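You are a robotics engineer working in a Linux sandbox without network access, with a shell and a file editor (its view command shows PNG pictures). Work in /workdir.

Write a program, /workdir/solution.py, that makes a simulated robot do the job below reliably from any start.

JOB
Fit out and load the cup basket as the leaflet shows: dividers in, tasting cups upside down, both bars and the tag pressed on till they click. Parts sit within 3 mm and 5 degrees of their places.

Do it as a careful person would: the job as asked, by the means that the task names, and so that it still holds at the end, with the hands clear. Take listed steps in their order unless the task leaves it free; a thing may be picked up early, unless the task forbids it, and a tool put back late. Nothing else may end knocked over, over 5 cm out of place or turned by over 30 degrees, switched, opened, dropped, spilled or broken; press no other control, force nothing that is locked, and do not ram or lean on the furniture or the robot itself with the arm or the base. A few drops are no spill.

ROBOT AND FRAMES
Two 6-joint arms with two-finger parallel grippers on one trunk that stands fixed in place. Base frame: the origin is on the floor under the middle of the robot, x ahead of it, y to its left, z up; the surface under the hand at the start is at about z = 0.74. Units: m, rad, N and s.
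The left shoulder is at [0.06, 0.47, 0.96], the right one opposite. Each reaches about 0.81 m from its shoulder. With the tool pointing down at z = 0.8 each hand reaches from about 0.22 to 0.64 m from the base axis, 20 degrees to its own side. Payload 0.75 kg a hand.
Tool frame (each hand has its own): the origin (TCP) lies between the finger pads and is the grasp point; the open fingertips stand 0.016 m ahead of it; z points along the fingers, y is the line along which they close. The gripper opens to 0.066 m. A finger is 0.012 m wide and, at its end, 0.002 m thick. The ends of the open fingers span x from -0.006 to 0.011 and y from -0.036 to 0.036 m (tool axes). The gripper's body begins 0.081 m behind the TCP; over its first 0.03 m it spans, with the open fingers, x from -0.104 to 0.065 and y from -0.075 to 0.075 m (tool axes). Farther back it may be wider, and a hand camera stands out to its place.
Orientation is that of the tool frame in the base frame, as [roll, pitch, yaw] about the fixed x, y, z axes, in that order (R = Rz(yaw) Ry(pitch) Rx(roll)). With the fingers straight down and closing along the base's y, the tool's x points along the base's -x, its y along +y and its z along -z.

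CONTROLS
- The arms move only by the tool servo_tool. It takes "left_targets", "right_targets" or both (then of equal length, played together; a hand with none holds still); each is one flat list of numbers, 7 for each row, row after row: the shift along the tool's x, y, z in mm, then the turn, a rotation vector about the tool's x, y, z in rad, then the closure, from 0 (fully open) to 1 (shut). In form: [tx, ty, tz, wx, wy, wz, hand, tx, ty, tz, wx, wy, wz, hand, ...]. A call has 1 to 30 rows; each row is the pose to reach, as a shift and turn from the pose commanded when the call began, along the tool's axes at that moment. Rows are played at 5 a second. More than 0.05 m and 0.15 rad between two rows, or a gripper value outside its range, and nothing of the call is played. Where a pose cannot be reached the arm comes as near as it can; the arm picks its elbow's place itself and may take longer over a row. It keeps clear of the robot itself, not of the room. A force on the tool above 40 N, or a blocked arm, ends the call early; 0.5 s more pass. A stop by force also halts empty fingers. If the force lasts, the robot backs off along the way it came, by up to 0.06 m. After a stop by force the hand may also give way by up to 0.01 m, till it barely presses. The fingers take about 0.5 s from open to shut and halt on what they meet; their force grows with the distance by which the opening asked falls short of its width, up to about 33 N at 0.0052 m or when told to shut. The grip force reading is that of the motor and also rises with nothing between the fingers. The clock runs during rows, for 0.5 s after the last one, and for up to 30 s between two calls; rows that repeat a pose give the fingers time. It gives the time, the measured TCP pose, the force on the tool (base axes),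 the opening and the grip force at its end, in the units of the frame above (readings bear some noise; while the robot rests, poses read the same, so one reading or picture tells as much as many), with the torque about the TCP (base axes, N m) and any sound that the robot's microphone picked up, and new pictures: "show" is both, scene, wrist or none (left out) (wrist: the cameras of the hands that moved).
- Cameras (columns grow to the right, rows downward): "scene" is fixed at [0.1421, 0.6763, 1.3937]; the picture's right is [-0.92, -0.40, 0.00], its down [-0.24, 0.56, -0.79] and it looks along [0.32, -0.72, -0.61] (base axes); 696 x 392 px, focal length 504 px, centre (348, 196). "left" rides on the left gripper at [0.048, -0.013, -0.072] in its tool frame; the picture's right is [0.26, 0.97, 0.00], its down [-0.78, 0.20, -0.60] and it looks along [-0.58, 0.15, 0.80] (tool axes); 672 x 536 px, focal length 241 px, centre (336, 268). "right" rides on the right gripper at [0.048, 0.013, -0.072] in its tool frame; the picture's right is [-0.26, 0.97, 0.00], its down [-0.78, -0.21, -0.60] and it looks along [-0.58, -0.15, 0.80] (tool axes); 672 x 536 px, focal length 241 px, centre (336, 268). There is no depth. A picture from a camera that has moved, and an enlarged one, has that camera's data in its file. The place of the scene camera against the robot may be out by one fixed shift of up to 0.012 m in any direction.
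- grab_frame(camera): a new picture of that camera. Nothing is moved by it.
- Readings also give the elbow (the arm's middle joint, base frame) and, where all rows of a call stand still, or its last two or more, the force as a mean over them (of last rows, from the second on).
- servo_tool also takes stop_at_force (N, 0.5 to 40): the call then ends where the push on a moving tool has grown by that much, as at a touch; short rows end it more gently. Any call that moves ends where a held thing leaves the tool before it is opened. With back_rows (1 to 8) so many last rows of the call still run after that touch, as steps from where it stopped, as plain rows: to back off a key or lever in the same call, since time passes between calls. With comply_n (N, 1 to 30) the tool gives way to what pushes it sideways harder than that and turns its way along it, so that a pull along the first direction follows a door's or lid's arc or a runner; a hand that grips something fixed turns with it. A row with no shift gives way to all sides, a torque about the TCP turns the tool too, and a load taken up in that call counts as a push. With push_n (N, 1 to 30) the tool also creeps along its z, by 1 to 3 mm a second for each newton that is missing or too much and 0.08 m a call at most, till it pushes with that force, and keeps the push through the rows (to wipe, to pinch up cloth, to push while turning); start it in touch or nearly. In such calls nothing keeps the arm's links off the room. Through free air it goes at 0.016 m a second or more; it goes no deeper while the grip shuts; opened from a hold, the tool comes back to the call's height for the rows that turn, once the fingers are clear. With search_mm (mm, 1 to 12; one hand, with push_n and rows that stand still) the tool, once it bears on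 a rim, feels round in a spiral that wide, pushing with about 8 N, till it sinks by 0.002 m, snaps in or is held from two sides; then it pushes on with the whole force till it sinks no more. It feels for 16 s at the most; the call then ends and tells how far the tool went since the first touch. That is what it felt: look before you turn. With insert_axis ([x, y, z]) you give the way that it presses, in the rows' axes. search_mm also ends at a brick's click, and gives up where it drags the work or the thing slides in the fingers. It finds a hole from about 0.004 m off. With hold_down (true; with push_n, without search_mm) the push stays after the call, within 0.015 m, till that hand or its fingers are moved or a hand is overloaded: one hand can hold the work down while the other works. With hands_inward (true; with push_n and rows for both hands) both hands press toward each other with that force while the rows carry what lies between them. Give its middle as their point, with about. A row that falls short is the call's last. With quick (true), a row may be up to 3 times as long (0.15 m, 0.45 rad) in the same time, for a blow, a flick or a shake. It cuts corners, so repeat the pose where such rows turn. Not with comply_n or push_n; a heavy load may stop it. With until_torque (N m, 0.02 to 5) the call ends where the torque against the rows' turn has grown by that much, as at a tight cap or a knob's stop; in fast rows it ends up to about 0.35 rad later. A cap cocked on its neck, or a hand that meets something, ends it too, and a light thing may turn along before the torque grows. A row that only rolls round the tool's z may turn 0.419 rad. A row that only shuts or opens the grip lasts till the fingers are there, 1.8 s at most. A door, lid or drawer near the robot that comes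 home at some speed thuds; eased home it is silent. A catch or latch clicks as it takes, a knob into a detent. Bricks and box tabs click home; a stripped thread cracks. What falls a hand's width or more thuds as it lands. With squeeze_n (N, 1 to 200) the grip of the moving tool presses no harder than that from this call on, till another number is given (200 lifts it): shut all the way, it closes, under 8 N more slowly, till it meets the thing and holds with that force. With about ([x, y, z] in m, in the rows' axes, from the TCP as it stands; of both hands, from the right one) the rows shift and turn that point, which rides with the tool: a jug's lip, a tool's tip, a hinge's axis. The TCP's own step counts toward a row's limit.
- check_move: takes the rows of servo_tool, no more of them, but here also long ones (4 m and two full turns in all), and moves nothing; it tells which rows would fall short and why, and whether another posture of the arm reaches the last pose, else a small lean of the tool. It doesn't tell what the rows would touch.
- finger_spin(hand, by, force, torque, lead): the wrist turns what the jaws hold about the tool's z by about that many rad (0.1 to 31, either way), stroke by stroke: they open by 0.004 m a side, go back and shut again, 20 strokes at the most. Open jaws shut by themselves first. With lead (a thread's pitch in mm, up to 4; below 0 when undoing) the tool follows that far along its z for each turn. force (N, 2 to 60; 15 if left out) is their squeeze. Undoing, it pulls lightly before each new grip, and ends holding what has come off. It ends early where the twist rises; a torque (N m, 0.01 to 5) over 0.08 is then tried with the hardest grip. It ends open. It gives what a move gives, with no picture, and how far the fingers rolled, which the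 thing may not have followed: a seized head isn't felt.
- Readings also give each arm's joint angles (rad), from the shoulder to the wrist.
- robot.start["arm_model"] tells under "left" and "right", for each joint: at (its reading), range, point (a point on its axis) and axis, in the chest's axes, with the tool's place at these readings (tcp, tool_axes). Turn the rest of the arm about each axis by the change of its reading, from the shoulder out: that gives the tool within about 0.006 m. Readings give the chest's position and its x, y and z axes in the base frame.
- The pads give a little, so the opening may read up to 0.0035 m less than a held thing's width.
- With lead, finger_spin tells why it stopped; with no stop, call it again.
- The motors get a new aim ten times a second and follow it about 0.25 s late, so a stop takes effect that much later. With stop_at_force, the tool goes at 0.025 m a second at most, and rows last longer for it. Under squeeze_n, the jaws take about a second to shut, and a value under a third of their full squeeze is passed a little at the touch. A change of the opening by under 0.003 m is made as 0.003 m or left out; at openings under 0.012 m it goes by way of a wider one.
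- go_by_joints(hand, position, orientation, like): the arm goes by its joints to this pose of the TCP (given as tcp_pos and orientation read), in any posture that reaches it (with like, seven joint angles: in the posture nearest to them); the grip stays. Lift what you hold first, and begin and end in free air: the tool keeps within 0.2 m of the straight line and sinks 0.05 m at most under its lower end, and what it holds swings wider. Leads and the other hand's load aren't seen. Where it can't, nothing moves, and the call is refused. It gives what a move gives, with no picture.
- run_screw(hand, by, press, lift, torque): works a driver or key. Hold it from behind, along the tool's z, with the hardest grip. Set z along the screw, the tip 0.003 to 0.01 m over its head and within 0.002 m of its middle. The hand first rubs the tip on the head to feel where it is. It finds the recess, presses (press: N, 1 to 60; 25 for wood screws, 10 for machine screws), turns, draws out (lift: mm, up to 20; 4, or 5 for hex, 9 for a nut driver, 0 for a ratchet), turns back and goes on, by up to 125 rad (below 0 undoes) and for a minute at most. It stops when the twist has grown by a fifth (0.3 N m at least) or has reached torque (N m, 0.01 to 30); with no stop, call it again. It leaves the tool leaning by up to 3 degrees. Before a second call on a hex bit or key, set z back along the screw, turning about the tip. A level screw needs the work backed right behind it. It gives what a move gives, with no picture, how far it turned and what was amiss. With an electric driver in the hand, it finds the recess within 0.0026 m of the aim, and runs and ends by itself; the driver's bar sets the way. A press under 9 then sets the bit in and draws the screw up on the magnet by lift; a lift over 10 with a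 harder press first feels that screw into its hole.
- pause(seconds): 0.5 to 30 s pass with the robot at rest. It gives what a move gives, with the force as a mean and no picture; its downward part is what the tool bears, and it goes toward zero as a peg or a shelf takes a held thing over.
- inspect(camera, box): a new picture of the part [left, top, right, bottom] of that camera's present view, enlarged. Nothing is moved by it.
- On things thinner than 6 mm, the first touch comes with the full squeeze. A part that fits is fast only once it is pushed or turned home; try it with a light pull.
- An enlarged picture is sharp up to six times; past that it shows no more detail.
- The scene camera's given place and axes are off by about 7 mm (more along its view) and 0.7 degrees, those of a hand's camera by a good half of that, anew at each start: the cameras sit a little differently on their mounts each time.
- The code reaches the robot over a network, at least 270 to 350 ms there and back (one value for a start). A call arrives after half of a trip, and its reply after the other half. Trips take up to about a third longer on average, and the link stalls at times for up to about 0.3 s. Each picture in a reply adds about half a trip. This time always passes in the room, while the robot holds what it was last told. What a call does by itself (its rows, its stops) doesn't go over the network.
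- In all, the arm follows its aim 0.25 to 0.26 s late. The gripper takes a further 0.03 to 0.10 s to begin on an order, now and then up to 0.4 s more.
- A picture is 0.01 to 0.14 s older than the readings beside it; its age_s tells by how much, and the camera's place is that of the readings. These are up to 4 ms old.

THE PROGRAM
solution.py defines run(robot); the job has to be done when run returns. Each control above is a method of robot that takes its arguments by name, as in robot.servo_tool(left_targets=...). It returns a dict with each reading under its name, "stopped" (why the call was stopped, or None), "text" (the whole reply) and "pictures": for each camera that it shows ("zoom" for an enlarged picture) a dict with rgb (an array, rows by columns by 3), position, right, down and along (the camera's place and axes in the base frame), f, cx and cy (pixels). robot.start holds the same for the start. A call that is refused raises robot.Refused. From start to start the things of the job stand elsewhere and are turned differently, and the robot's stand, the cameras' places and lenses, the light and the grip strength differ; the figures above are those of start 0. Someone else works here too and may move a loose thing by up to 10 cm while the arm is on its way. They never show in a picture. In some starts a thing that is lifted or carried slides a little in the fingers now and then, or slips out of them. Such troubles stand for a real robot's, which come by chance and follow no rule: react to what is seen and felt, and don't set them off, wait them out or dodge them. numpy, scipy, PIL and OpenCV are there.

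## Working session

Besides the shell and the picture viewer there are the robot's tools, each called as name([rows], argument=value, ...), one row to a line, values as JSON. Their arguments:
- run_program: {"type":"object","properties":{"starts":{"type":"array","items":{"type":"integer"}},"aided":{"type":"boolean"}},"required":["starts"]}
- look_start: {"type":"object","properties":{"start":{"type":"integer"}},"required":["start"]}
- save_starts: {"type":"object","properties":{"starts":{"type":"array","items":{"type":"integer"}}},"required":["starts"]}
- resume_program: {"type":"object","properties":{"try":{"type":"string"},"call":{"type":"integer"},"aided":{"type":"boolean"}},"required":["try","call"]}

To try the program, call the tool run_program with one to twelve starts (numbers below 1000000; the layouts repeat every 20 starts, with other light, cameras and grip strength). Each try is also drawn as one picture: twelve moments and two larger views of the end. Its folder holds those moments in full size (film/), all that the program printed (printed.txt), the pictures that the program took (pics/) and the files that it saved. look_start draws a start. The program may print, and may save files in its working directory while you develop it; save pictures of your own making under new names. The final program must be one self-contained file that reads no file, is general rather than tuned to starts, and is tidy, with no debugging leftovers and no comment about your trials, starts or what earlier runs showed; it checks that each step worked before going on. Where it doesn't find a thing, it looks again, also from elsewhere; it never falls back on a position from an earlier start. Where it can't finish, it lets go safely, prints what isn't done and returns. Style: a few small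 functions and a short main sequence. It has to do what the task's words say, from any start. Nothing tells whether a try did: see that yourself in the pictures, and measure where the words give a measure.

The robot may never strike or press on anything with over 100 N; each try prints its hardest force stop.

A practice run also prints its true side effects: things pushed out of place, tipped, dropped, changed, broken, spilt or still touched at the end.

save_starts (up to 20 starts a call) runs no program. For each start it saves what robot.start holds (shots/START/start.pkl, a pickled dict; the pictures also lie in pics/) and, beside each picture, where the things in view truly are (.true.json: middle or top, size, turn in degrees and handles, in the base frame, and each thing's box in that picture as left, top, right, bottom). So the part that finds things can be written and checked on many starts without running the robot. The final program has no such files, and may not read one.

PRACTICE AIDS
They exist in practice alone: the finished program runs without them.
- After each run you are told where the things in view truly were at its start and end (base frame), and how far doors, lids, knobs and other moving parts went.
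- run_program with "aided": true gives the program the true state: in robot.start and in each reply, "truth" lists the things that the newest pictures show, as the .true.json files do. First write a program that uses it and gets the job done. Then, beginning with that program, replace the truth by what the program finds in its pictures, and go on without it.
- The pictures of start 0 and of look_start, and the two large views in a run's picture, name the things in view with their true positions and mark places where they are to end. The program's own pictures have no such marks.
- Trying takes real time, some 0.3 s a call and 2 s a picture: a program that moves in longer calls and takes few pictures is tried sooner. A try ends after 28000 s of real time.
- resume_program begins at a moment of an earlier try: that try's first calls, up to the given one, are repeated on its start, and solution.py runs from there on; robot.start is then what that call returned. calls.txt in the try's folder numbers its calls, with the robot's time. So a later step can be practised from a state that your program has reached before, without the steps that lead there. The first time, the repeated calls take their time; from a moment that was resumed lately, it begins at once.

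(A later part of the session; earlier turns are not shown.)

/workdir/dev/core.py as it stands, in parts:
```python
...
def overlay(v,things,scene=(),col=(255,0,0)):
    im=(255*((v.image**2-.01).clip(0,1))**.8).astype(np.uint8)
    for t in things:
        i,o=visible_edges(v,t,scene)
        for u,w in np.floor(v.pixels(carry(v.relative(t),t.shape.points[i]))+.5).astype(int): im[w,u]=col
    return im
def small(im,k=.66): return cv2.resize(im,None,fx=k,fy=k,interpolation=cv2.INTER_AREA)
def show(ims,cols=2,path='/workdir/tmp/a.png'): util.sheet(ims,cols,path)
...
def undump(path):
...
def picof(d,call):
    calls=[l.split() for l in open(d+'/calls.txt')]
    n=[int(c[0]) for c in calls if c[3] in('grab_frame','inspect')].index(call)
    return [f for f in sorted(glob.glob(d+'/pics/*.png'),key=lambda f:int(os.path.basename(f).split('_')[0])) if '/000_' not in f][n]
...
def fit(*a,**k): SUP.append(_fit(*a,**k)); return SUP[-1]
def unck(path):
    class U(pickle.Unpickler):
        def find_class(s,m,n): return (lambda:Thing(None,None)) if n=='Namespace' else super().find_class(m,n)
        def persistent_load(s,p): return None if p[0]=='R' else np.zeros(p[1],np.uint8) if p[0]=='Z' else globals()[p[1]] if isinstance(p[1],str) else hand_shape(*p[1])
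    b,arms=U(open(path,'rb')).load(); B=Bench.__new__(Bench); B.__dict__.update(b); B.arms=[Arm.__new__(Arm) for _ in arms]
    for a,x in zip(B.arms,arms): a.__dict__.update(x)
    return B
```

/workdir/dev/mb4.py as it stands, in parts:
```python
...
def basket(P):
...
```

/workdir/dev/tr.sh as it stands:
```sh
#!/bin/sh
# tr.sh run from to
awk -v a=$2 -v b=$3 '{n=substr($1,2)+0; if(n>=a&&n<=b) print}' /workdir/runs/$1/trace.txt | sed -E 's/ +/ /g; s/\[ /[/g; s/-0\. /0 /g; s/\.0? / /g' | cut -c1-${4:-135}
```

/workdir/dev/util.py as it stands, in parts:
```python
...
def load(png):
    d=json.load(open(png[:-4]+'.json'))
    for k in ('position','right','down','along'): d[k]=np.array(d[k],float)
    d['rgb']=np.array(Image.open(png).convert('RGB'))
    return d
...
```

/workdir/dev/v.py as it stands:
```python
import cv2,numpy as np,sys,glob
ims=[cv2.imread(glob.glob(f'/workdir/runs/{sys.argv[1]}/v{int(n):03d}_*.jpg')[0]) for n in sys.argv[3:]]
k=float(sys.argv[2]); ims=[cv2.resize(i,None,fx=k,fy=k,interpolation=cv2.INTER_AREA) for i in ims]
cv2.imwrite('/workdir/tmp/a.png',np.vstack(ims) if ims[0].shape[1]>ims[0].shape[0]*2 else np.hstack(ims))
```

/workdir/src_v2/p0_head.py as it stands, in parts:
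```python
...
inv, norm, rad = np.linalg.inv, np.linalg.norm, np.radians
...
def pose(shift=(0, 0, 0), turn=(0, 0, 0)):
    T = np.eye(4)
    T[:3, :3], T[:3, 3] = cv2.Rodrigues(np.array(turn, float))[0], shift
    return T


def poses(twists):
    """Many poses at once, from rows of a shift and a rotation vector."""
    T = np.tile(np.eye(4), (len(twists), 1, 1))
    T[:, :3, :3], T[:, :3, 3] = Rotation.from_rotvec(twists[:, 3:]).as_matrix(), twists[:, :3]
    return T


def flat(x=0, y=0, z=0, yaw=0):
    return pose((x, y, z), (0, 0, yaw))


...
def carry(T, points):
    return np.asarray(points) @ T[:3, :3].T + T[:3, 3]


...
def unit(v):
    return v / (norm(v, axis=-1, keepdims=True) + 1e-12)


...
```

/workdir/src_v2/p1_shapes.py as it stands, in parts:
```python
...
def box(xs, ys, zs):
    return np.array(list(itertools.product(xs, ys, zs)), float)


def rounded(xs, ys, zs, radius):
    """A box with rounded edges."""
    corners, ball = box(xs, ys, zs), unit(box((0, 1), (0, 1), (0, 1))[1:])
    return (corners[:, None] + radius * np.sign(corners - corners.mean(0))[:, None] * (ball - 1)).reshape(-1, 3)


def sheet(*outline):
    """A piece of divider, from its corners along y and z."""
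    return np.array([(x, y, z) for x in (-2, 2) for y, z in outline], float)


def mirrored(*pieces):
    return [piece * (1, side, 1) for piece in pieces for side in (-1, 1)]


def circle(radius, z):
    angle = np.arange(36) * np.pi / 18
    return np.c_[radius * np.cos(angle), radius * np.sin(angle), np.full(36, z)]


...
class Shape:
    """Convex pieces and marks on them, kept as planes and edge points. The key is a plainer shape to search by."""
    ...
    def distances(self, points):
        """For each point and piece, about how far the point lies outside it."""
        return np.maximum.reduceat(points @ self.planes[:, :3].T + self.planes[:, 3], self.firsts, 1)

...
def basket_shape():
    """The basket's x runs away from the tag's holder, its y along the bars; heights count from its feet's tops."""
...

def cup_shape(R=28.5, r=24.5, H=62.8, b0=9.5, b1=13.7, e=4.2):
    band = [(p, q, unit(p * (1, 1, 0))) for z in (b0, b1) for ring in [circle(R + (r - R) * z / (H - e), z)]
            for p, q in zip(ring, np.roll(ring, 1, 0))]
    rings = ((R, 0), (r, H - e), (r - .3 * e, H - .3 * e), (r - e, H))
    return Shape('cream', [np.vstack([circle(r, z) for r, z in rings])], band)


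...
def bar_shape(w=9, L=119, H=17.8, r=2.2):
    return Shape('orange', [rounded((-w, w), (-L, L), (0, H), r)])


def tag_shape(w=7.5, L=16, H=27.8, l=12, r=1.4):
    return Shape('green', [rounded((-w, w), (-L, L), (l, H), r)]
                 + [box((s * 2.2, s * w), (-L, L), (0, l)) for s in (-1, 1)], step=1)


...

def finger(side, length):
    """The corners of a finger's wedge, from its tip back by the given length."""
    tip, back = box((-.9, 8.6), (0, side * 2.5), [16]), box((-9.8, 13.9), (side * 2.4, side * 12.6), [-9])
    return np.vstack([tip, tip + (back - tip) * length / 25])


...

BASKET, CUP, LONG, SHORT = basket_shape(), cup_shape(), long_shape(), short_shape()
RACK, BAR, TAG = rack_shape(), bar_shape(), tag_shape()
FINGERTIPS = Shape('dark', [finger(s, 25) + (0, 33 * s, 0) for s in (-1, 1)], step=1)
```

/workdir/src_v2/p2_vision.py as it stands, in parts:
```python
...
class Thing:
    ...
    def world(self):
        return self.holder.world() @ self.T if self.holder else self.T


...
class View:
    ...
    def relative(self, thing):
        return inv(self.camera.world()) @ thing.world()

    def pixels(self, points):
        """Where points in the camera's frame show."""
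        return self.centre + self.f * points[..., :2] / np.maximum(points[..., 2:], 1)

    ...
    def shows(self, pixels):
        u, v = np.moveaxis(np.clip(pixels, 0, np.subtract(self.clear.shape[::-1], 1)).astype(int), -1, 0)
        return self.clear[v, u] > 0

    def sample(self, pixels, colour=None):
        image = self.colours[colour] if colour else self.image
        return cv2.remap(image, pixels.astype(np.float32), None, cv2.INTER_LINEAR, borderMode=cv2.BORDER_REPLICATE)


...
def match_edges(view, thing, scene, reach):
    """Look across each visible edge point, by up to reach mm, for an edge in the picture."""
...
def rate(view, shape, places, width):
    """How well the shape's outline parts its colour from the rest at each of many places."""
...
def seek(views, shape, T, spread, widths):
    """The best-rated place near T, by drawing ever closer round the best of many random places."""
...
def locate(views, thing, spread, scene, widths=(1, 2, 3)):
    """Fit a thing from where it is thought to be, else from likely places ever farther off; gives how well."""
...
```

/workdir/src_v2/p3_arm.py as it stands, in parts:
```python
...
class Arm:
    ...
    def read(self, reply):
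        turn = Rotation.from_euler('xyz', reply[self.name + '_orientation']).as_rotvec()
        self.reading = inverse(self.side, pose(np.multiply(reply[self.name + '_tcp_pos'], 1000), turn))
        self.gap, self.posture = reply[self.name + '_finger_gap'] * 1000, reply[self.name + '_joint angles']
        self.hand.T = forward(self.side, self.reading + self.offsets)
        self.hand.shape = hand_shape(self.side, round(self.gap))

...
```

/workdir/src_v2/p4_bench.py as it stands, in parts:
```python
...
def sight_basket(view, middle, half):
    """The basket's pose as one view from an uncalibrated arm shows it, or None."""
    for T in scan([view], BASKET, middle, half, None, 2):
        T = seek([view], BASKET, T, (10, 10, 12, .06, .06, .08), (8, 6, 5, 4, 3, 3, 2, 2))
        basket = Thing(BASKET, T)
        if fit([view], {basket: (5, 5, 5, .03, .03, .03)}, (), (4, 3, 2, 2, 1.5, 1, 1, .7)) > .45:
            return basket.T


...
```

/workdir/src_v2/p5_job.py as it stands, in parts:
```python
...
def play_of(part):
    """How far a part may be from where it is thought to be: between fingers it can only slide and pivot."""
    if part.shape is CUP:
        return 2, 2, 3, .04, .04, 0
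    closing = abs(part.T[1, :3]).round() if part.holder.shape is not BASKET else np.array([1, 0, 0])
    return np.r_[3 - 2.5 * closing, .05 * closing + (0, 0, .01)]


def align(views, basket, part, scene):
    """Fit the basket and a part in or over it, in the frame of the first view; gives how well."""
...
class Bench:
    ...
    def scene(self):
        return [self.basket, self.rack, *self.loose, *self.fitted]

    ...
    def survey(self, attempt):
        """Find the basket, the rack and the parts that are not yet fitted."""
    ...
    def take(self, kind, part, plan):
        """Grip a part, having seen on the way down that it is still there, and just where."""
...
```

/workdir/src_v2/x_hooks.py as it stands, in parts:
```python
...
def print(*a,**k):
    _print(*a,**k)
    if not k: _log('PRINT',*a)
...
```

```bash
cd /workdir; grep -n "STEP 10" runs/029_start61/trace.txt runs/029_start62/trace.txt | head -3; awk '/STEP 9/{f=1} f' runs/029_start62/trace.txt | grep -v align | sed -E 's/ +/ /g; s/\[ /[/g' | cut -c1-140 | head -70
```

```text
runs/029_start61/trace.txt:139:[359] STEP 10 cpu 55
runs/029_start61/trace.txt:146:[385] STEP 10 cpu 58
runs/029_start61/trace.txt:167:[447] STEP 10 cpu 66
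[330] STEP 9 cpu 56
[333] refind 65 65 [0.5 3.8 0. 0. 0. -0.1]
[335] refind 52 52 [0.7 3.3 0. 0. 0. 0.3]
[338] take bar [518.9 -221.6] right tilt 27 g -39 w 18 gap 16.9
[342] miss [-0.5 6. 14.5 -0.7 0.6 -0.2] held BAR clicks 0
[349] miss [1.4 0.9 3. 0.5 0.1 0.3] held BAR clicks 0
[353] miss [-0.2 0.2 0.5 0.1 0.1 -0. ] FREE BAR clicks 0
[357] stop: None heard: snap [1.9, 3.2, 5.4]
[358] press_home 22 clicks 1
[360] miss [0.3 1.5 -1.1 -0.5 0.1 -0.3] FREE BAR clicks 1
[360] STEP 10 cpu 60
[363] refind 82 82 [-0.6 1. 0. 0. 0. 0. ]
[365] refind 64 64 [0.2 -0.2 0. 0. 0. 0.1]
[368] take bar [517.6 366.2] left tilt 10 g -85 w 18 gap 16.9
[372] miss [-0.8 1.2 15.9 3.1 0.1 -0.2] held BAR clicks 0
[375] miss [0.9 1.5 26.7 3.2 -0.3 0.1] held BAR clicks 0
[383] miss [0. 1. 3.7 0.2 0. 0. ] held BAR clicks 0
[387] miss [0.3 0.1 0.6 0. 0. -0.2] FREE BAR clicks 0
[390] stop: None heard: snap [-4.5, 3.8, 1.3]
[391] press_home 22 clicks 1
[393] miss [4. -2.6 -4. -1.4 0. -1.8] FREE BAR clicks 1
[393] PRINT Trouble: the bar is not seated
[407] survey B [527.4 59.2 741.8] edge 295 RACK[352 87] BAR[495 172] TAG[321 247]
[407] STEP 10 cpu 66
[410] refind 78 78 [3.7 -0.3 0. -0. 0. 1.5]
[412] refind 79 79 [-1.4 2.7 0. -0. 0. -0.7]
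[414] take bar [565.3 55.5] left tilt 37 g -41 w 18 gap 17.0
[418] miss [0.5 3.7 -2. -0.5 3.5 -0.5] held BAR clicks 1
[421] miss [0.7 0.2 -1.6 0.1 0. -0.1] held BAR clicks 1
[424] miss [0.1 -0.4 -0.9 0.1 -0.1 -0.2] held BAR clicks 1
[427] miss [0.7 0.5 -1.4 0.1 -0.3 0.1] held BAR clicks 1
[431] miss [0.3 -0.3 -1. -0. -0.3 -0.2] FREE BAR clicks 1
[438] press_home 22 clicks 1
[440] miss [0.8 -0.5 -1.3 -0.1 -0.3 -0.2] FREE BAR clicks 1
[448] press_home 28 clicks 1
[450] miss [0.7 -0.6 -1.3 -0.1 -0.3 -0.2] FREE BAR clicks 1
[457] stop: stopped in row 7 (left hand): the force on the tool passed its limit a [0.4, -0.8, 0.0]
[459] press_home 34 clicks 1
[459] PRINT Trouble: stopped in row 7 (left hand): the force on the tool passed its limit at 43 N (the readings are from after the stop); th
[475] survey B [517.8 71.1 741.8] edge 295 RACK[352 88] BAR[647 63] TAG[322 248]
[475] STEP 10 cpu 74
[478] refind 98 98 [0.4 0.3 0. -0. -0. -0. ]
[480] refind 92 92 [-0.1 1.8 0. 0. 0. -0.1]
[482] take bar [554.3 70.5] left tilt 32 g -40 w 18 gap 16.9
[486] miss [1. 1.4 -2. 0.6 1.9 0.4] held BAR clicks 1
[489] miss [1.1 -0.1 -2.1 -0.5 0.5 -0.5] held BAR clicks 1
[492] miss [0.8 -0.6 -1.7 -0.5 -0.1 -0.5] held BAR clicks 1
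[495] miss [0.6 -0.4 -1.5 -0.4 -0. -0.4] held BAR clicks 1
[499] miss [0.1 -0.4 -0.8 0. -0. -0.1] FREE BAR clicks 1
[506] press_home 22 clicks 1
[508] miss [0.4 -0.4 -0.9 -0.1 -0. -0.2] FREE BAR clicks 1
[514] press_home 28 clicks 1
[516] miss [0.5 -0.5 -1. -0.1 -0. -0.2] FREE BAR clicks 1
[524] press_home 34 clicks 1
[526] miss [0.6 -0.6 -1.1 -0.1 -0. -0.2] FREE BAR clicks 1
[526] PRINT Trouble: the bar is not seated
[540] survey B [510.1 85.3 741.8] edge 295 RACK[352 88] BAR[637 109] TAG[321 248]
[540] STEP 10 cpu 83
[543] refind 99 99 [0.6 0.1 0. 0. 0. 0.1]
[545] refind 99 99 [-0.4 2.1 0. 0. 0. -0. ]
[548] take bar [546.6 84.8] left tilt 22 g -38 w 18 gap 16.9
[552] miss [0.4 -0.4 -1.3 -0.3 1.6 -0.3] held BAR clicks 1
[555] miss [0.3 2.3 -0.9 -0.3 -0. -0.5] held BAR clicks 1
[558] miss [-0.1 -0.5 -0.1 0.3 0. -0. ] held BAR clicks 1
[561] miss [-0.2 -0.5 -0. 0.4 -0. 0. ] held BAR clicks 1
[565] miss [-0.1 -0.6 -0.6 0.1 -0. -0.1] FREE BAR clicks 1
[569] press_home 22 clicks 1
[571] miss [0.4 -0.5 -0.9 0.1 -0. -0.1] FREE BAR clicks 1
[576] press_home 28 clicks 1
[578] miss [0.5 -0.5 -1. -0.1 -0. -0.2] FREE BAR clicks 1
```

```bash
cd /workdir; awk '/STEP 10/{f=1} f' runs/029_start61/trace.txt | grep -v align | sed -E 's/ +/ /g; s/\[ /[/g' | cut -c1-140 | head -32; grep "^\[39[03]\]" runs/029_start62/trace.txt | cut -c1-150; python dev/v.py 029_start62 .8 393
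```

```text
[359] STEP 10 cpu 55
[362] refind 100 100 [0.3 -0.2 0. 0. 0. 0. ]
[364] refind 66 66 [0.3 -2.3 0. 0. 0. 0.2]
[366] take bar [609.3 421.4] left tilt 22 g -38 w 18 gap 16.8
[367] stop: stopped in row 8 (left hand): the held thing left the tool; the comman [-0.1, 0.0, -0.1]
[369] PRINT Trouble: stopped in row 8 (left hand): the held thing left the tool; the commanded pose is now the measured one
[385] survey B [529.1 85.5 740.4] edge 294 RACK[350 98] BAR[606 384] TAG[312 250]
[385] STEP 10 cpu 58
[388] refind 52 52 [0.1 -1.5 0. 0. 0. 0.3]
[390] refind 48 48 [-0.1 -2.3 0. 0. 0. 0. ]
[392] take bar [609.5 384.2] left tilt 22 g -38 w 18 gap 14.8
[396] miss [-1.2 3.5 24.3 0.2 -0.6 -0.7] held BAR clicks 1
[400] miss [-0.9 0. 3.1 0.9 0.3 -0.5] held BAR clicks 1
[404] miss [-1.7 0.1 1.2 0.1 0.3 0.1] FREE BAR clicks 1
[411] press_home 22 clicks 1
[413] miss [2. 3.1 -2.6 0.1 0.3 0.2] FREE BAR clicks 1
[421] press_home 28 clicks 1
[423] miss [3. 4.1 -2.6 0.3 0.3 0.1] FREE BAR clicks 1
[431] press_home 34 clicks 1
[433] miss [3. 3.7 -2.6 0.3 0.3 0.2] FREE BAR clicks 1
[433] PRINT Trouble: the bar is not seated
[447] survey B [529.1 84.8 740.4] edge 294 RACK[350 98] BAR[652 45] TAG[312 249]
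[447] STEP 10 cpu 66
[450] refind 43 43 [0.7 -1.6 0. 0. 0. -0.5]
[452] refind 62 62 [1.4 2.8 0. 0. 0. 0.2]
[454] take bar [565.9 88.7] left tilt 32 g -40 w 18 gap 14.8
[458] miss [3.9 2.8 25.6 0.5 -0.1 0.6] held BAR clicks 1
[464] miss [-1.3 -3.3 6.4 -0.9 0.4 -0.5] held BAR clicks 1
[467] miss [-0.7 -2.9 5.9 -1.6 -0.7 -0.8] held BAR clicks 1
[470] miss [3. -1.8 23.7 -2.1 -1.2 -1.6] held BAR clicks 1
[478] miss [0.2 1.1 5.4 1.1 -0.2 0.4] held BAR clicks 1
[482] miss [0.5 -0.6 -0.3 -0.7 -0.2 -0.8] FREE BAR clicks 1
[390] stop: None heard: snap [-4.5, 3.8, 1.3]
[393] align 64 61 [-0.9 -1.6 -0.3 -0.4  0.1  0.9] [-3.8  2.7 -4.5  1.4  0.  -1.6]
[393]   miss [ 4.  -2.6 -4.  -1.4  0.  -1.8] FREE BAR clicks 1
[393] PRINT Trouble: the bar is not seated
```

View /workdir/tmp/a.png

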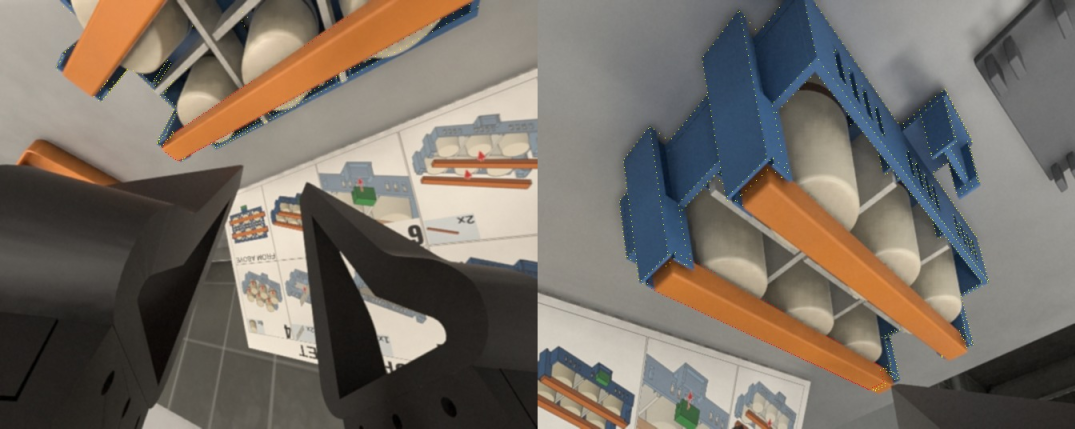

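```bash
cd /workdir/dev; python - <<'E'
from core import *
d='/workdir/runs/029_start61'
ims=[load(picof(d,n))['rgb'] for n in (364,390,395,396)]
show(ims,2)
E
```

```text
(no output)
```

View /workdir/tmp/a.png

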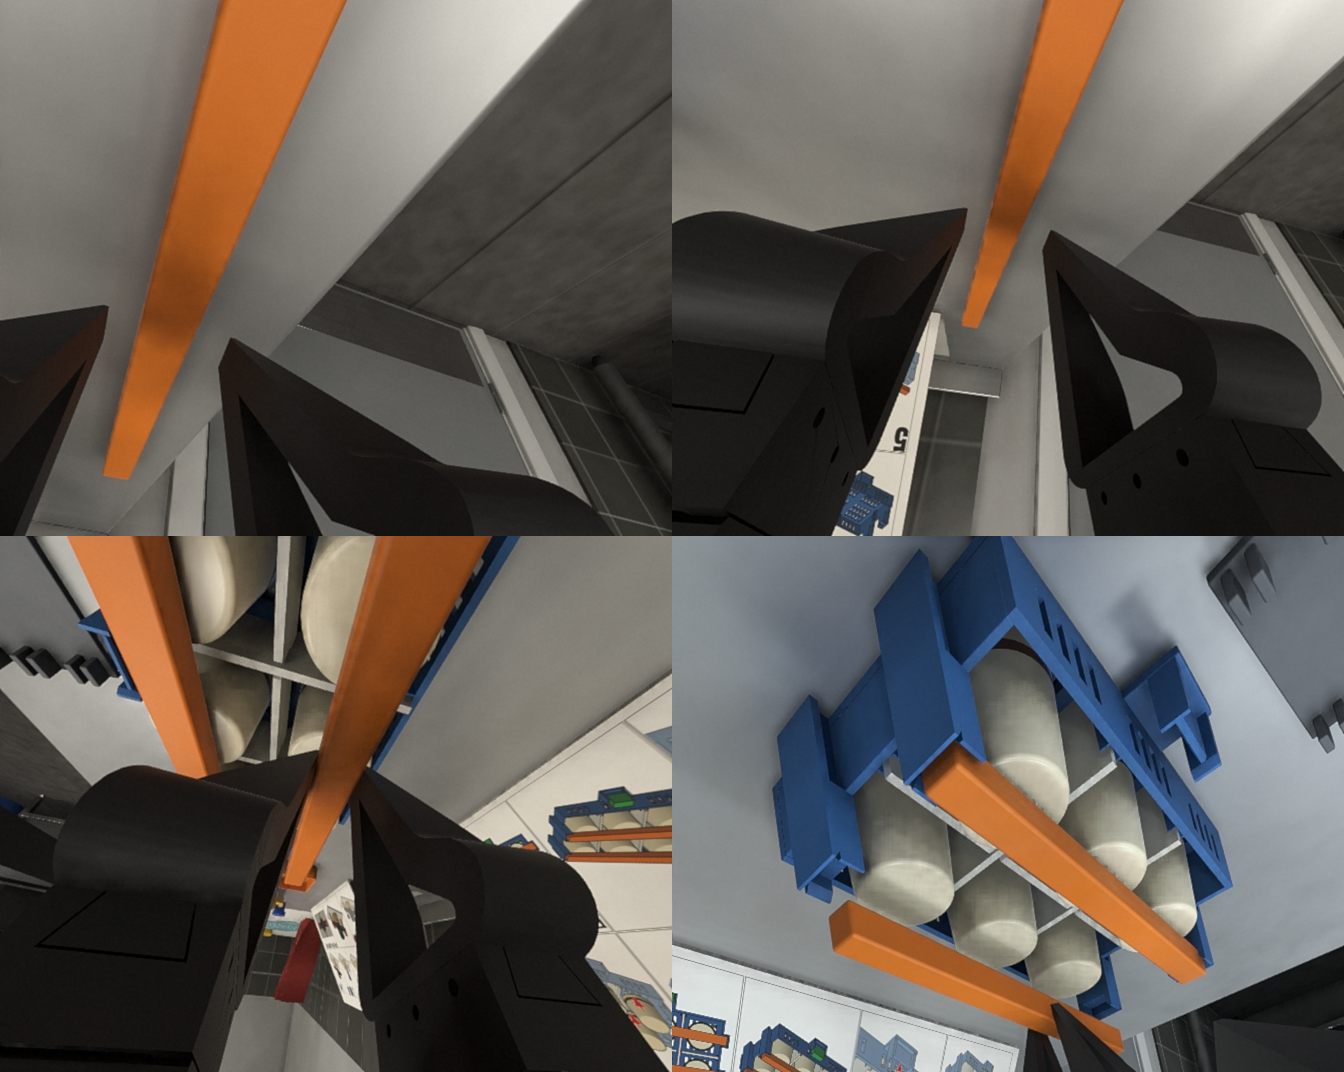

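```bash
cd /workdir; dev/tr.sh 029_start54 165 182; echo; dev/tr.sh 029_start55 168 290 120 | grep -v align; echo;  dev/tr.sh 029_start57 180 240 140| grep -v align
```

```text
[170] align 63 82 [1.1 1.7 0.6 0.3 -0.3 0 ] [0.2 1 0.2 1.5 -0.2 0 ]
[170] miss [0.3 -2.6 0.4 0.9 -0.3 -0.1] held CUP clicks 0
[178] align 62 83 [0 -0.3 -0.3 -0.1 0 -0.1] [-0.1 0.6 0 0.8 0.2 0 ]
[178] miss [-0.7 -1.2 0.5 1 -0.4 -0.1] held CUP clicks 0
[178] PRINT Trouble: the cup has slid too far in the fingers

[172] miss [2 0.7 0 0.5 -0.6 0 ] held CUP clicks 0
[178] miss [0.5 -0.4 2 0.7 -0.6 0 ] held CUP clicks 0
[186] miss [-1.3 -1.1 -0.1 0.6 -0.7 0 ] held CUP clicks 0
[186] PRINT Trouble: the cup has slid too far in the fingers
[194] put_down [517.8 -210.3 739.9]
[208] survey B [548.7 61.3 739.9] edge 342 RACK[380 30] BAR[706 -276] BAR[582 330] TAG[404 330] CUP[445 230] CUP[526 254
[208] STEP 3 cpu 44
[211] refind 32 32 [0.1 -0.7 0 0 0 0 ]
[213] refind 28 28 [-0.7 -0.2 0 0 0 0 ]
[213] take cup [514 -12.] left tilt 32 g -4 w 50 gap 66.0
[213] PRINT Trouble: the cup is no longer where it was
[226] survey B [548.4 61 739.9] edge 342 RACK[380 30] BAR[704 -276] BAR[582 329] TAG[404 331] CUP[519 -208] CUP[444 229]
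[226] STEP 3 cpu 50
[229] refind 31 31 [0.2 0.1 0 0 0 0 ]
[231] refind 38 38 [-0.7 -0.2 0 0 0 0 ]
[233] take cup [513.2 -12.3] left tilt 32 g -4 w 50 gap 0.0
[233] PRINT Trouble: the cup is not gripped
[248] survey B [548.8 61.5 739.9] edge 342 RACK[380 30] BAR[703 -277] BAR[582 329] TAG[404 330] CUP[444 229] CUP[519 -20
[248] STEP 3 cpu 55
[251] refind 32 32 [0.7 -0.5 0 0 0 0 ]
[253] refind 24 24 [-0.5 0.2 0 0 0 0 ]
[253] take cup [514.3 -12.4] left tilt 32 g -4 w 50 gap 66.0
[253] PRINT Trouble: the cup is no longer where it was
[266] survey B [548.6 60.8 739.9] edge 342 RACK[380 29] BAR[706 -276] BAR[582 329] TAG[404 330] CUP[444 229] CUP[526 253
[266] STEP 3 cpu 59
[268] refind 88 88 [-0.5 1 0 0 0 0 ]
[270] refind 86 86 [-0.4 -0.3 0 0 0 0 ]
[272] take cup [517.9 -209.1] right tilt 16 g -0 w 50 gap 49.5
[276] miss [-2.5 -0.5 51.9 0.3 -0.1 0 ] held CUP clicks 0
[284] miss [0 0 38 0.2 0 0 ] held CUP clicks 0

[180] miss [1.1 0.7 0.3 0.7 -0.5 0.1] FREE CUP clicks 0
[180] STEP 4 cpu 39
[183] refind 84 84 [-1.4 0.2 0 0 0 0 ]
[185] refind 3 3 [-0.7 -2 0 0 0 0 ]
[185] take cup [457.8 -162.9] right tilt 27 g -3 w 50 gap 65.9
[185] PRINT Trouble: the cup is no longer where it was
[199] survey B [523.8 43.1 740.7] edge 287 RACK[349 90] BAR[451 -249] BAR[574 277] TAG[314 300] CUP[418 209] CUP[529 -171] CUP[354 -127] CUP
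[199] STEP 4 cpu 44
[202] refind 28 28 [2.5 1.6 0 0 0 0 ]
[202] take cup [561.4 -28.1] left tilt 37 g -5 w 50 gap 65.9
[202] PRINT Trouble: the cup is no longer where it was
[215] survey B [523.6 43.1 740.7] edge 287 RACK[349 90] BAR[451 -247] BAR[573 277] TAG[315 301] CUP[418 210] CUP[354 -126] CUP[530 -171] CUP
[215] STEP 4 cpu 50
[218] refind 27 27 [-1.7 1.1 0 0 0 0 ]
[218] take cup [561.3 -28 ] left tilt 37 g -5 w 50 gap 65.9
[218] PRINT Trouble: the cup is no longer where it was
[231] survey B [523.7 43.4 740.7] edge 287 RACK[349 90] BAR[451 -247] BAR[573 277] TAG[315 301] CUP[419 210] CUP[354 -126] CUP[529 -170] CUP
[231] STEP 4 cpu 55
[233] refind 72 72 [-1.7 1.9 0 0 0 0 ]
[235] refind 70 70 [-0.2 0.4 0 0 0 0 ]
[238] take cup [526.6 -169.1] right tilt 32 g -4 w 50 gap 48.2
```

```bash
cd /workdir/dev; cat > sv.py <<'E'
from core import *
import core
N={id(v):k for k,v in list(globals().items()) if isinstance(v,Shape)}
def resurvey(run,n,quiet=False):
    d=f'/workdir/runs/{run}'; views=undump(f'{d}/s{n:03d}.pkl'); b=unck(f'{d}/sb{n:03d}.pkl'); b.overview=lambda a:views
    _sc=core.scan
    def scan(views,shape,*a):
        r=_sc(views,shape,*a)
        if not quiet: print(N[id(shape)],[(T[:2,3].round().astype(int).tolist(),[int(10*rate(v,shape,T[None],2.5)[0]) for v in views]) for T in r])
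        return r
    core.scan=scan; b.survey(0); core.scan=_sc
    return b,views
if __name__=='__main__':
    b,views=resurvey(sys.argv[1],int(sys.argv[2]))
    show([small(overlay(v,b.loose,b.scene())) for v in views],3)
E
python sv.py 029_start57 199; grep survey ../runs/029_start57/trace.txt | head -3 | cut -c1-300
```

```text
BASKET [([524, 43], [0, 3, 3, 4, 5, 3]), ([420, 139], [0, 0, 0, 0, 0, 0]), ([617, 10], [0, 0, 0, 0, 0, 0])]
RACK [([349, 90], [0, 3, 3, 2, 4, 5]), ([241, 199], [2, 1, 0, 0, 0, 2]), ([417, 88], [0, 1, 1, 0, 1, 1])]
BAR [([575, 276], [8, 5, 0, 1, 0, 0]), ([451, -249], [0, 0, 1, 9, 6, 0]), ([496, -425], [0, 0, 2, 0, 1, 0]), ([484, -251], [0, 0, 1, 4, 3, 0])]
CUP [([419, 210], [1, 7, 0, 3, 9, 8]), ([529, -171], [4, 5, 0, 9, 7, 0]), ([354, -127], [0, 5, 2, 5, 8, 0]), ([501, 209], [2, 3, 0, 1, 3, 3]), ([432, 244], [0, 0, 0, 0, 2, 1]), ([594, 194], [0, 1, 1, 2, 0, 0]), ([521, 243], [0, 0, 0, 0, 0, 1])]
TAG [([314, 301], [6, 5, 0, 2, 0, 5]), ([779, -52], [0, 0, 0, 0, 4, 0]), ([316, 290], [1, 0, 0, 4, 0, 3])]
[37] survey B [560.3  17.7 740.7] edge 287 RACK[358  88] BAR[ 452 -250] BAR[574 277] TAG[314 301] CUP[ 459 -163] CUP[418 210] CUP[500 209] CUP[ 353 -126] CUP[593 192] CUP[ 612 -175]
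[69] survey B [518.8  40.3 740.7] edge 287 RACK[351  89] BAR[ 451 -249] BAR[573 277] TAG[314 301] CUP[419 210] CUP[ 459 -163] CUP[ 353 -126] CUP[ 614 -173] CUP[500 207]
[199] survey B [523.8  43.1 740.7] edge 287 RACK[349  90] BAR[ 451 -249] BAR[574 277] TAG[314 300] CUP[418 209] CUP[ 529 -171] CUP[ 354 -127] CUP[500 208]
```

View /workdir/tmp/a.png

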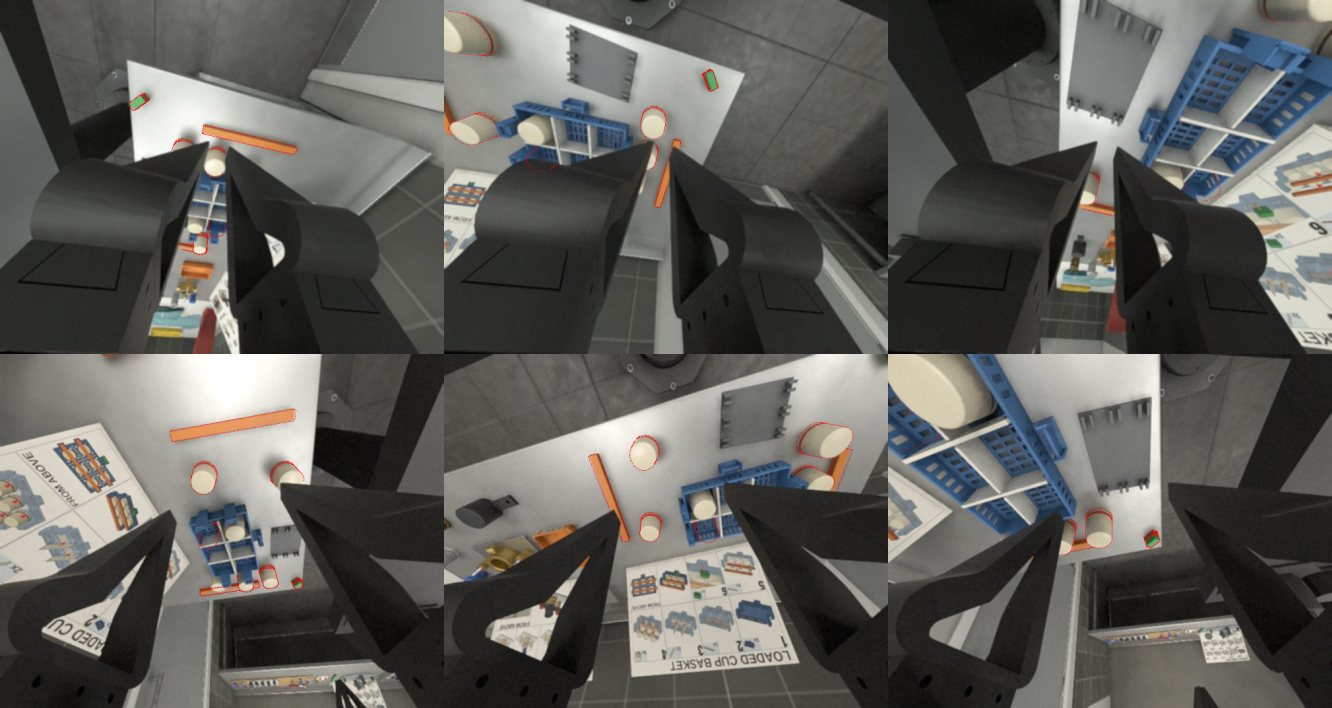

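```bash
cd /workdir/dev
cat > bar1.py <<'E'
from core import *
import re
cases=[]
for r in ('52','53','56','58','59','60','63'):
    d=f'/workdir/runs/029_start{r}'
    for l in open(d+'/trace.txt'):
        if 'miss' in l and 'held BAR' in l: cases.append(f"{d}/v{int(l[1:l.index(']')]):03d}_align.pkl")
data=[]
for f in cases[::2][:12]:
    views,a,k=undump(f); align(views,*a); data.append((views,a,a[1].T))
def test(**k):
    S=bar_shape(**k); out=[]
    for views,(b,p,sc),T in data:
        p.shape=S; p.T=T@flat(z=(17.8-k['H'])/2); fit(views,{p:play_of(p)},sc,(2,1.5,1))
        e=[]
        for v in views:
            i,at,ac,zoom,found=match_edges(v,p,sc,1.5)
            e.append((((v.pixels(carry(v.relative(p),S.points[i]))-at)*ac).sum(1)/zoom)[found])
        out.append(np.minimum(abs(np.concatenate(e)),.8).mean())
    return np.mean(out)
for k in [dict(H=H,r=r,w=w) for H in(15.5,16,16.5,17.8) for r in(.8,1.4,2.2) for w in (9,)]+[dict(H=16,r=1.4,w=w) for w in(8.8,9.2)]+[dict(H=16,r=1.4,L=L) for L in(118,119.6,120.2)]: print(k,round(test(**k),4),flush=True)
E
python bar1.py
```

```text
{'H': 15.5, 'r': 0.8, 'w': 9} 0.2316
{'H': 15.5, 'r': 1.4, 'w': 9} 0.1605
{'H': 15.5, 'r': 2.2, 'w': 9} 0.2895
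{'H': 16, 'r': 0.8, 'w': 9} 0.2998
{'H': 16, 'r': 1.4, 'w': 9} 0.1898
{'H': 16, 'r': 2.2, 'w': 9} 0.2197
{'H': 16.5, 'r': 0.8, 'w': 9} 0.3435
{'H': 16.5, 'r': 1.4, 'w': 9} 0.2464
{'H': 16.5, 'r': 2.2, 'w': 9} 0.1763
{'H': 17.8, 'r': 0.8, 'w': 9} 0.3106
{'H': 17.8, 'r': 1.4, 'w': 9} 0.3355
{'H': 17.8, 'r': 2.2, 'w': 9} 0.2586
{'H': 16, 'r': 1.4, 'w': 8.8} 0.1765
{'H': 16, 'r': 1.4, 'w': 9.2} 0.2659
{'H': 16, 'r': 1.4, 'L': 118} 0.1846
{'H': 16, 'r': 1.4, 'L': 119.6} 0.199
{'H': 16, 'r': 1.4, 'L': 120.2} 0.1972
```

```bash
cd /workdir; python - <<'E'
def sub(f,a,b,n=1):
    s=open(f).read(); assert s.count(a)>=1,(f,a); open(f,'w').write(s.replace(a,b,n))
f='src/p1_shapes.py'
s=open(f).read()
a=s.index('def cup_shape'); b=s.index('def finger')
s=s[:a]+'''def cup_shape():
    """A cup that stands on its rim, with the edges of its band as marks."""
    band = [(p, q, unit(p * (1, 1, 0))) for ring in (circle(27.85, 9.5), circle(27.55, 13.7))
            for p, q in zip(ring, np.roll(ring, 1, 0))]
    rings = (28.5, 0), (24.5, 58.6), (23.25, 61.55), (20.3, 62.8)
    return Shape('cream', [np.vstack([circle(*ring) for ring in rings])], band)


def long_shape():
    end, slot, top = 107.5, 20.3, 41.5
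    return Shape(None, [sheet((-end, slot), (-end, 3), (3 - end, 0), (end - 3, 0), (end, 3), (end, slot)),
                        sheet((-33.6, slot), (-33.6, top - 2), (-31.6, top), (31.6, top), (33.6, top - 2), (33.6, slot))]
                 + mirrored(sheet((38.4, slot), (38.4, top - 2), (40.4, top), (end, top), (end, slot))), step=1.5)


def short_shape():
    end, slot, top = 71.4, 21, 41.5
    return Shape(None, [sheet((-end, slot), (-end, top), (end, top), (end, slot))]
                 + mirrored(sheet((2.4, slot), (2.4, 2), (4.4, 0), (end - 3, 0), (end, 3), (end, slot))), step=1.5)


def rack_shape():
    base = [box((-46.5, 46.5), (-60.3, 60.3), (0, 3))]
    pegs = mirrored(*(box((x + 3 * s, x + 7.3 * s), (45.3, 58.7), (3, 20)) for x in (-34, 0, 34) for s in (-1, 1)))
    return Shape('dark', base + pegs, key=Shape('dark', base))


'''+s[b:]
s=s.replace('''BASKET, CUP, LONG, SHORT = basket_shape(), cup_shape(), long_shape(), short_shape()
RACK, BAR, TAG = rack_shape(), bar_shape(), tag_shape()
''','''def resting(shape, *turn):
    """The pose of a shape that is rolled over by so many degrees and set down with its middle over the origin."""
    T = pose(turn=rad(turn))
    low, high = carry(T, shape.points).min(0), carry(T, shape.points).max(0)
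    return flat(*-(low + high)[:2] / 2, -low[2]) @ T


BASKET, CUP, LONG, SHORT, RACK = basket_shape(), cup_shape(), long_shape(), short_shape(), rack_shape()
BAR = Shape('orange', [rounded((-9, 9), (-118.7, 118.7), (0, 16), 1.8)])
TAG = Shape('green', [rounded((-7.5, 7.5), (-16, 16), (12, 27.8), 1.4)]
            + [box((s * 2.2, s * 7.5), (-16, 16), (0, 12)) for s in (-1, 1)], step=1)
''')
open(f,'w').write(s)

f='src/p2_vision.py'
s=open(f).read()
a=s.index('def scan')
s=s[:a]+'''def on_table(shape, T, shift, turn):
    """The spread of a shape that can only slide and turn on the table."""
    up = abs(T[2, :3]).round()
    return np.r_[shift * (1 - up), turn * up * (1, 1, shape is not CUP)]


def scan(views, shape, middle, half, count, rest=np.eye(4), basket=None):
    """Up to count places, best first, where the shape seems to rest on the table round the middle."""
    size = np.ptp(carry(rest, shape.key.points), axis=0)
    step = np.clip(size.max() / 20, 4, 8)
    spots = box(*(np.arange(m - h, m + h, step) for m, h in zip(middle, half)), [middle[2]])
    tinted = np.zeros(len(spots), bool)
    for view, side in itertools.product(views, (-.4, -.2, .2, .4)):
        at = view.pixels(carry(inv(view.camera.world()), spots + size * (side, 0, .5)))
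        tinted |= view.shows(at) & (view.sample(at[None], shape.colour)[0] > .4)
    if basket:
        tinted &= (abs(carry(inv(basket.T), spots)) > (80, 120, np.inf)).any(1)
    if not tinted.any():
        return []
    spread = on_table(shape, rest, step, 3 * step / size.max())
    yaws = np.arange(-np.pi / 2, np.pi / 2, spread[3:].max() or np.pi)
    places = poses(np.array([(*spot, 0, 0, yaw) for spot in spots[tinted] for yaw in yaws])) @ rest
    scores, found = sum(rate(view, shape, places, step) for view in views), []
    while len(found) < count and scores.max() > .15:
        found.append(seek(views, shape, places[scores.argmax()], spread, (step, 3, 2)))
        scores[shape.distances(carry(inv(found[-1]), places[:, :3, 3])).min(1) < 15] = 0
    return found


def refind(views, thing, scene, widths=(1, 2, 3)):
    """Fit a thing that rests about where it was; gives how well."""
    return locate(views, thing, on_table(thing.shape, thing.world(), 3, .025), scene, widths)


def refind_fallen(views, thing, rests, middle, scene, support):
    """Give a thing another way of resting near the middle, if that fits clearly better; tells whether it did."""
    fits = [(max(support + .15, .55), thing.T)]
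    for rest in rests:
        for thing.T in scan(views, thing.shape, middle, (30, 30), 1, rest):
            fits.append((refind(views, thing, scene, (1,)), thing.T))
    thing.T = max(fits, key=lambda fitted: fitted[0])[1]
    return thing.T is not fits[0][1]
'''
open(f,'w').write(s)
sub('src/p4_bench.py','scan([view], BASKET, middle, half, None, 2)','scan([view], BASKET, middle, half, 2)')
E
python - <<'E'
import numpy as np
print(len(np.arange(180,780,4))*len(np.arange(-480,480,4)))
E
```

```text
36000
```

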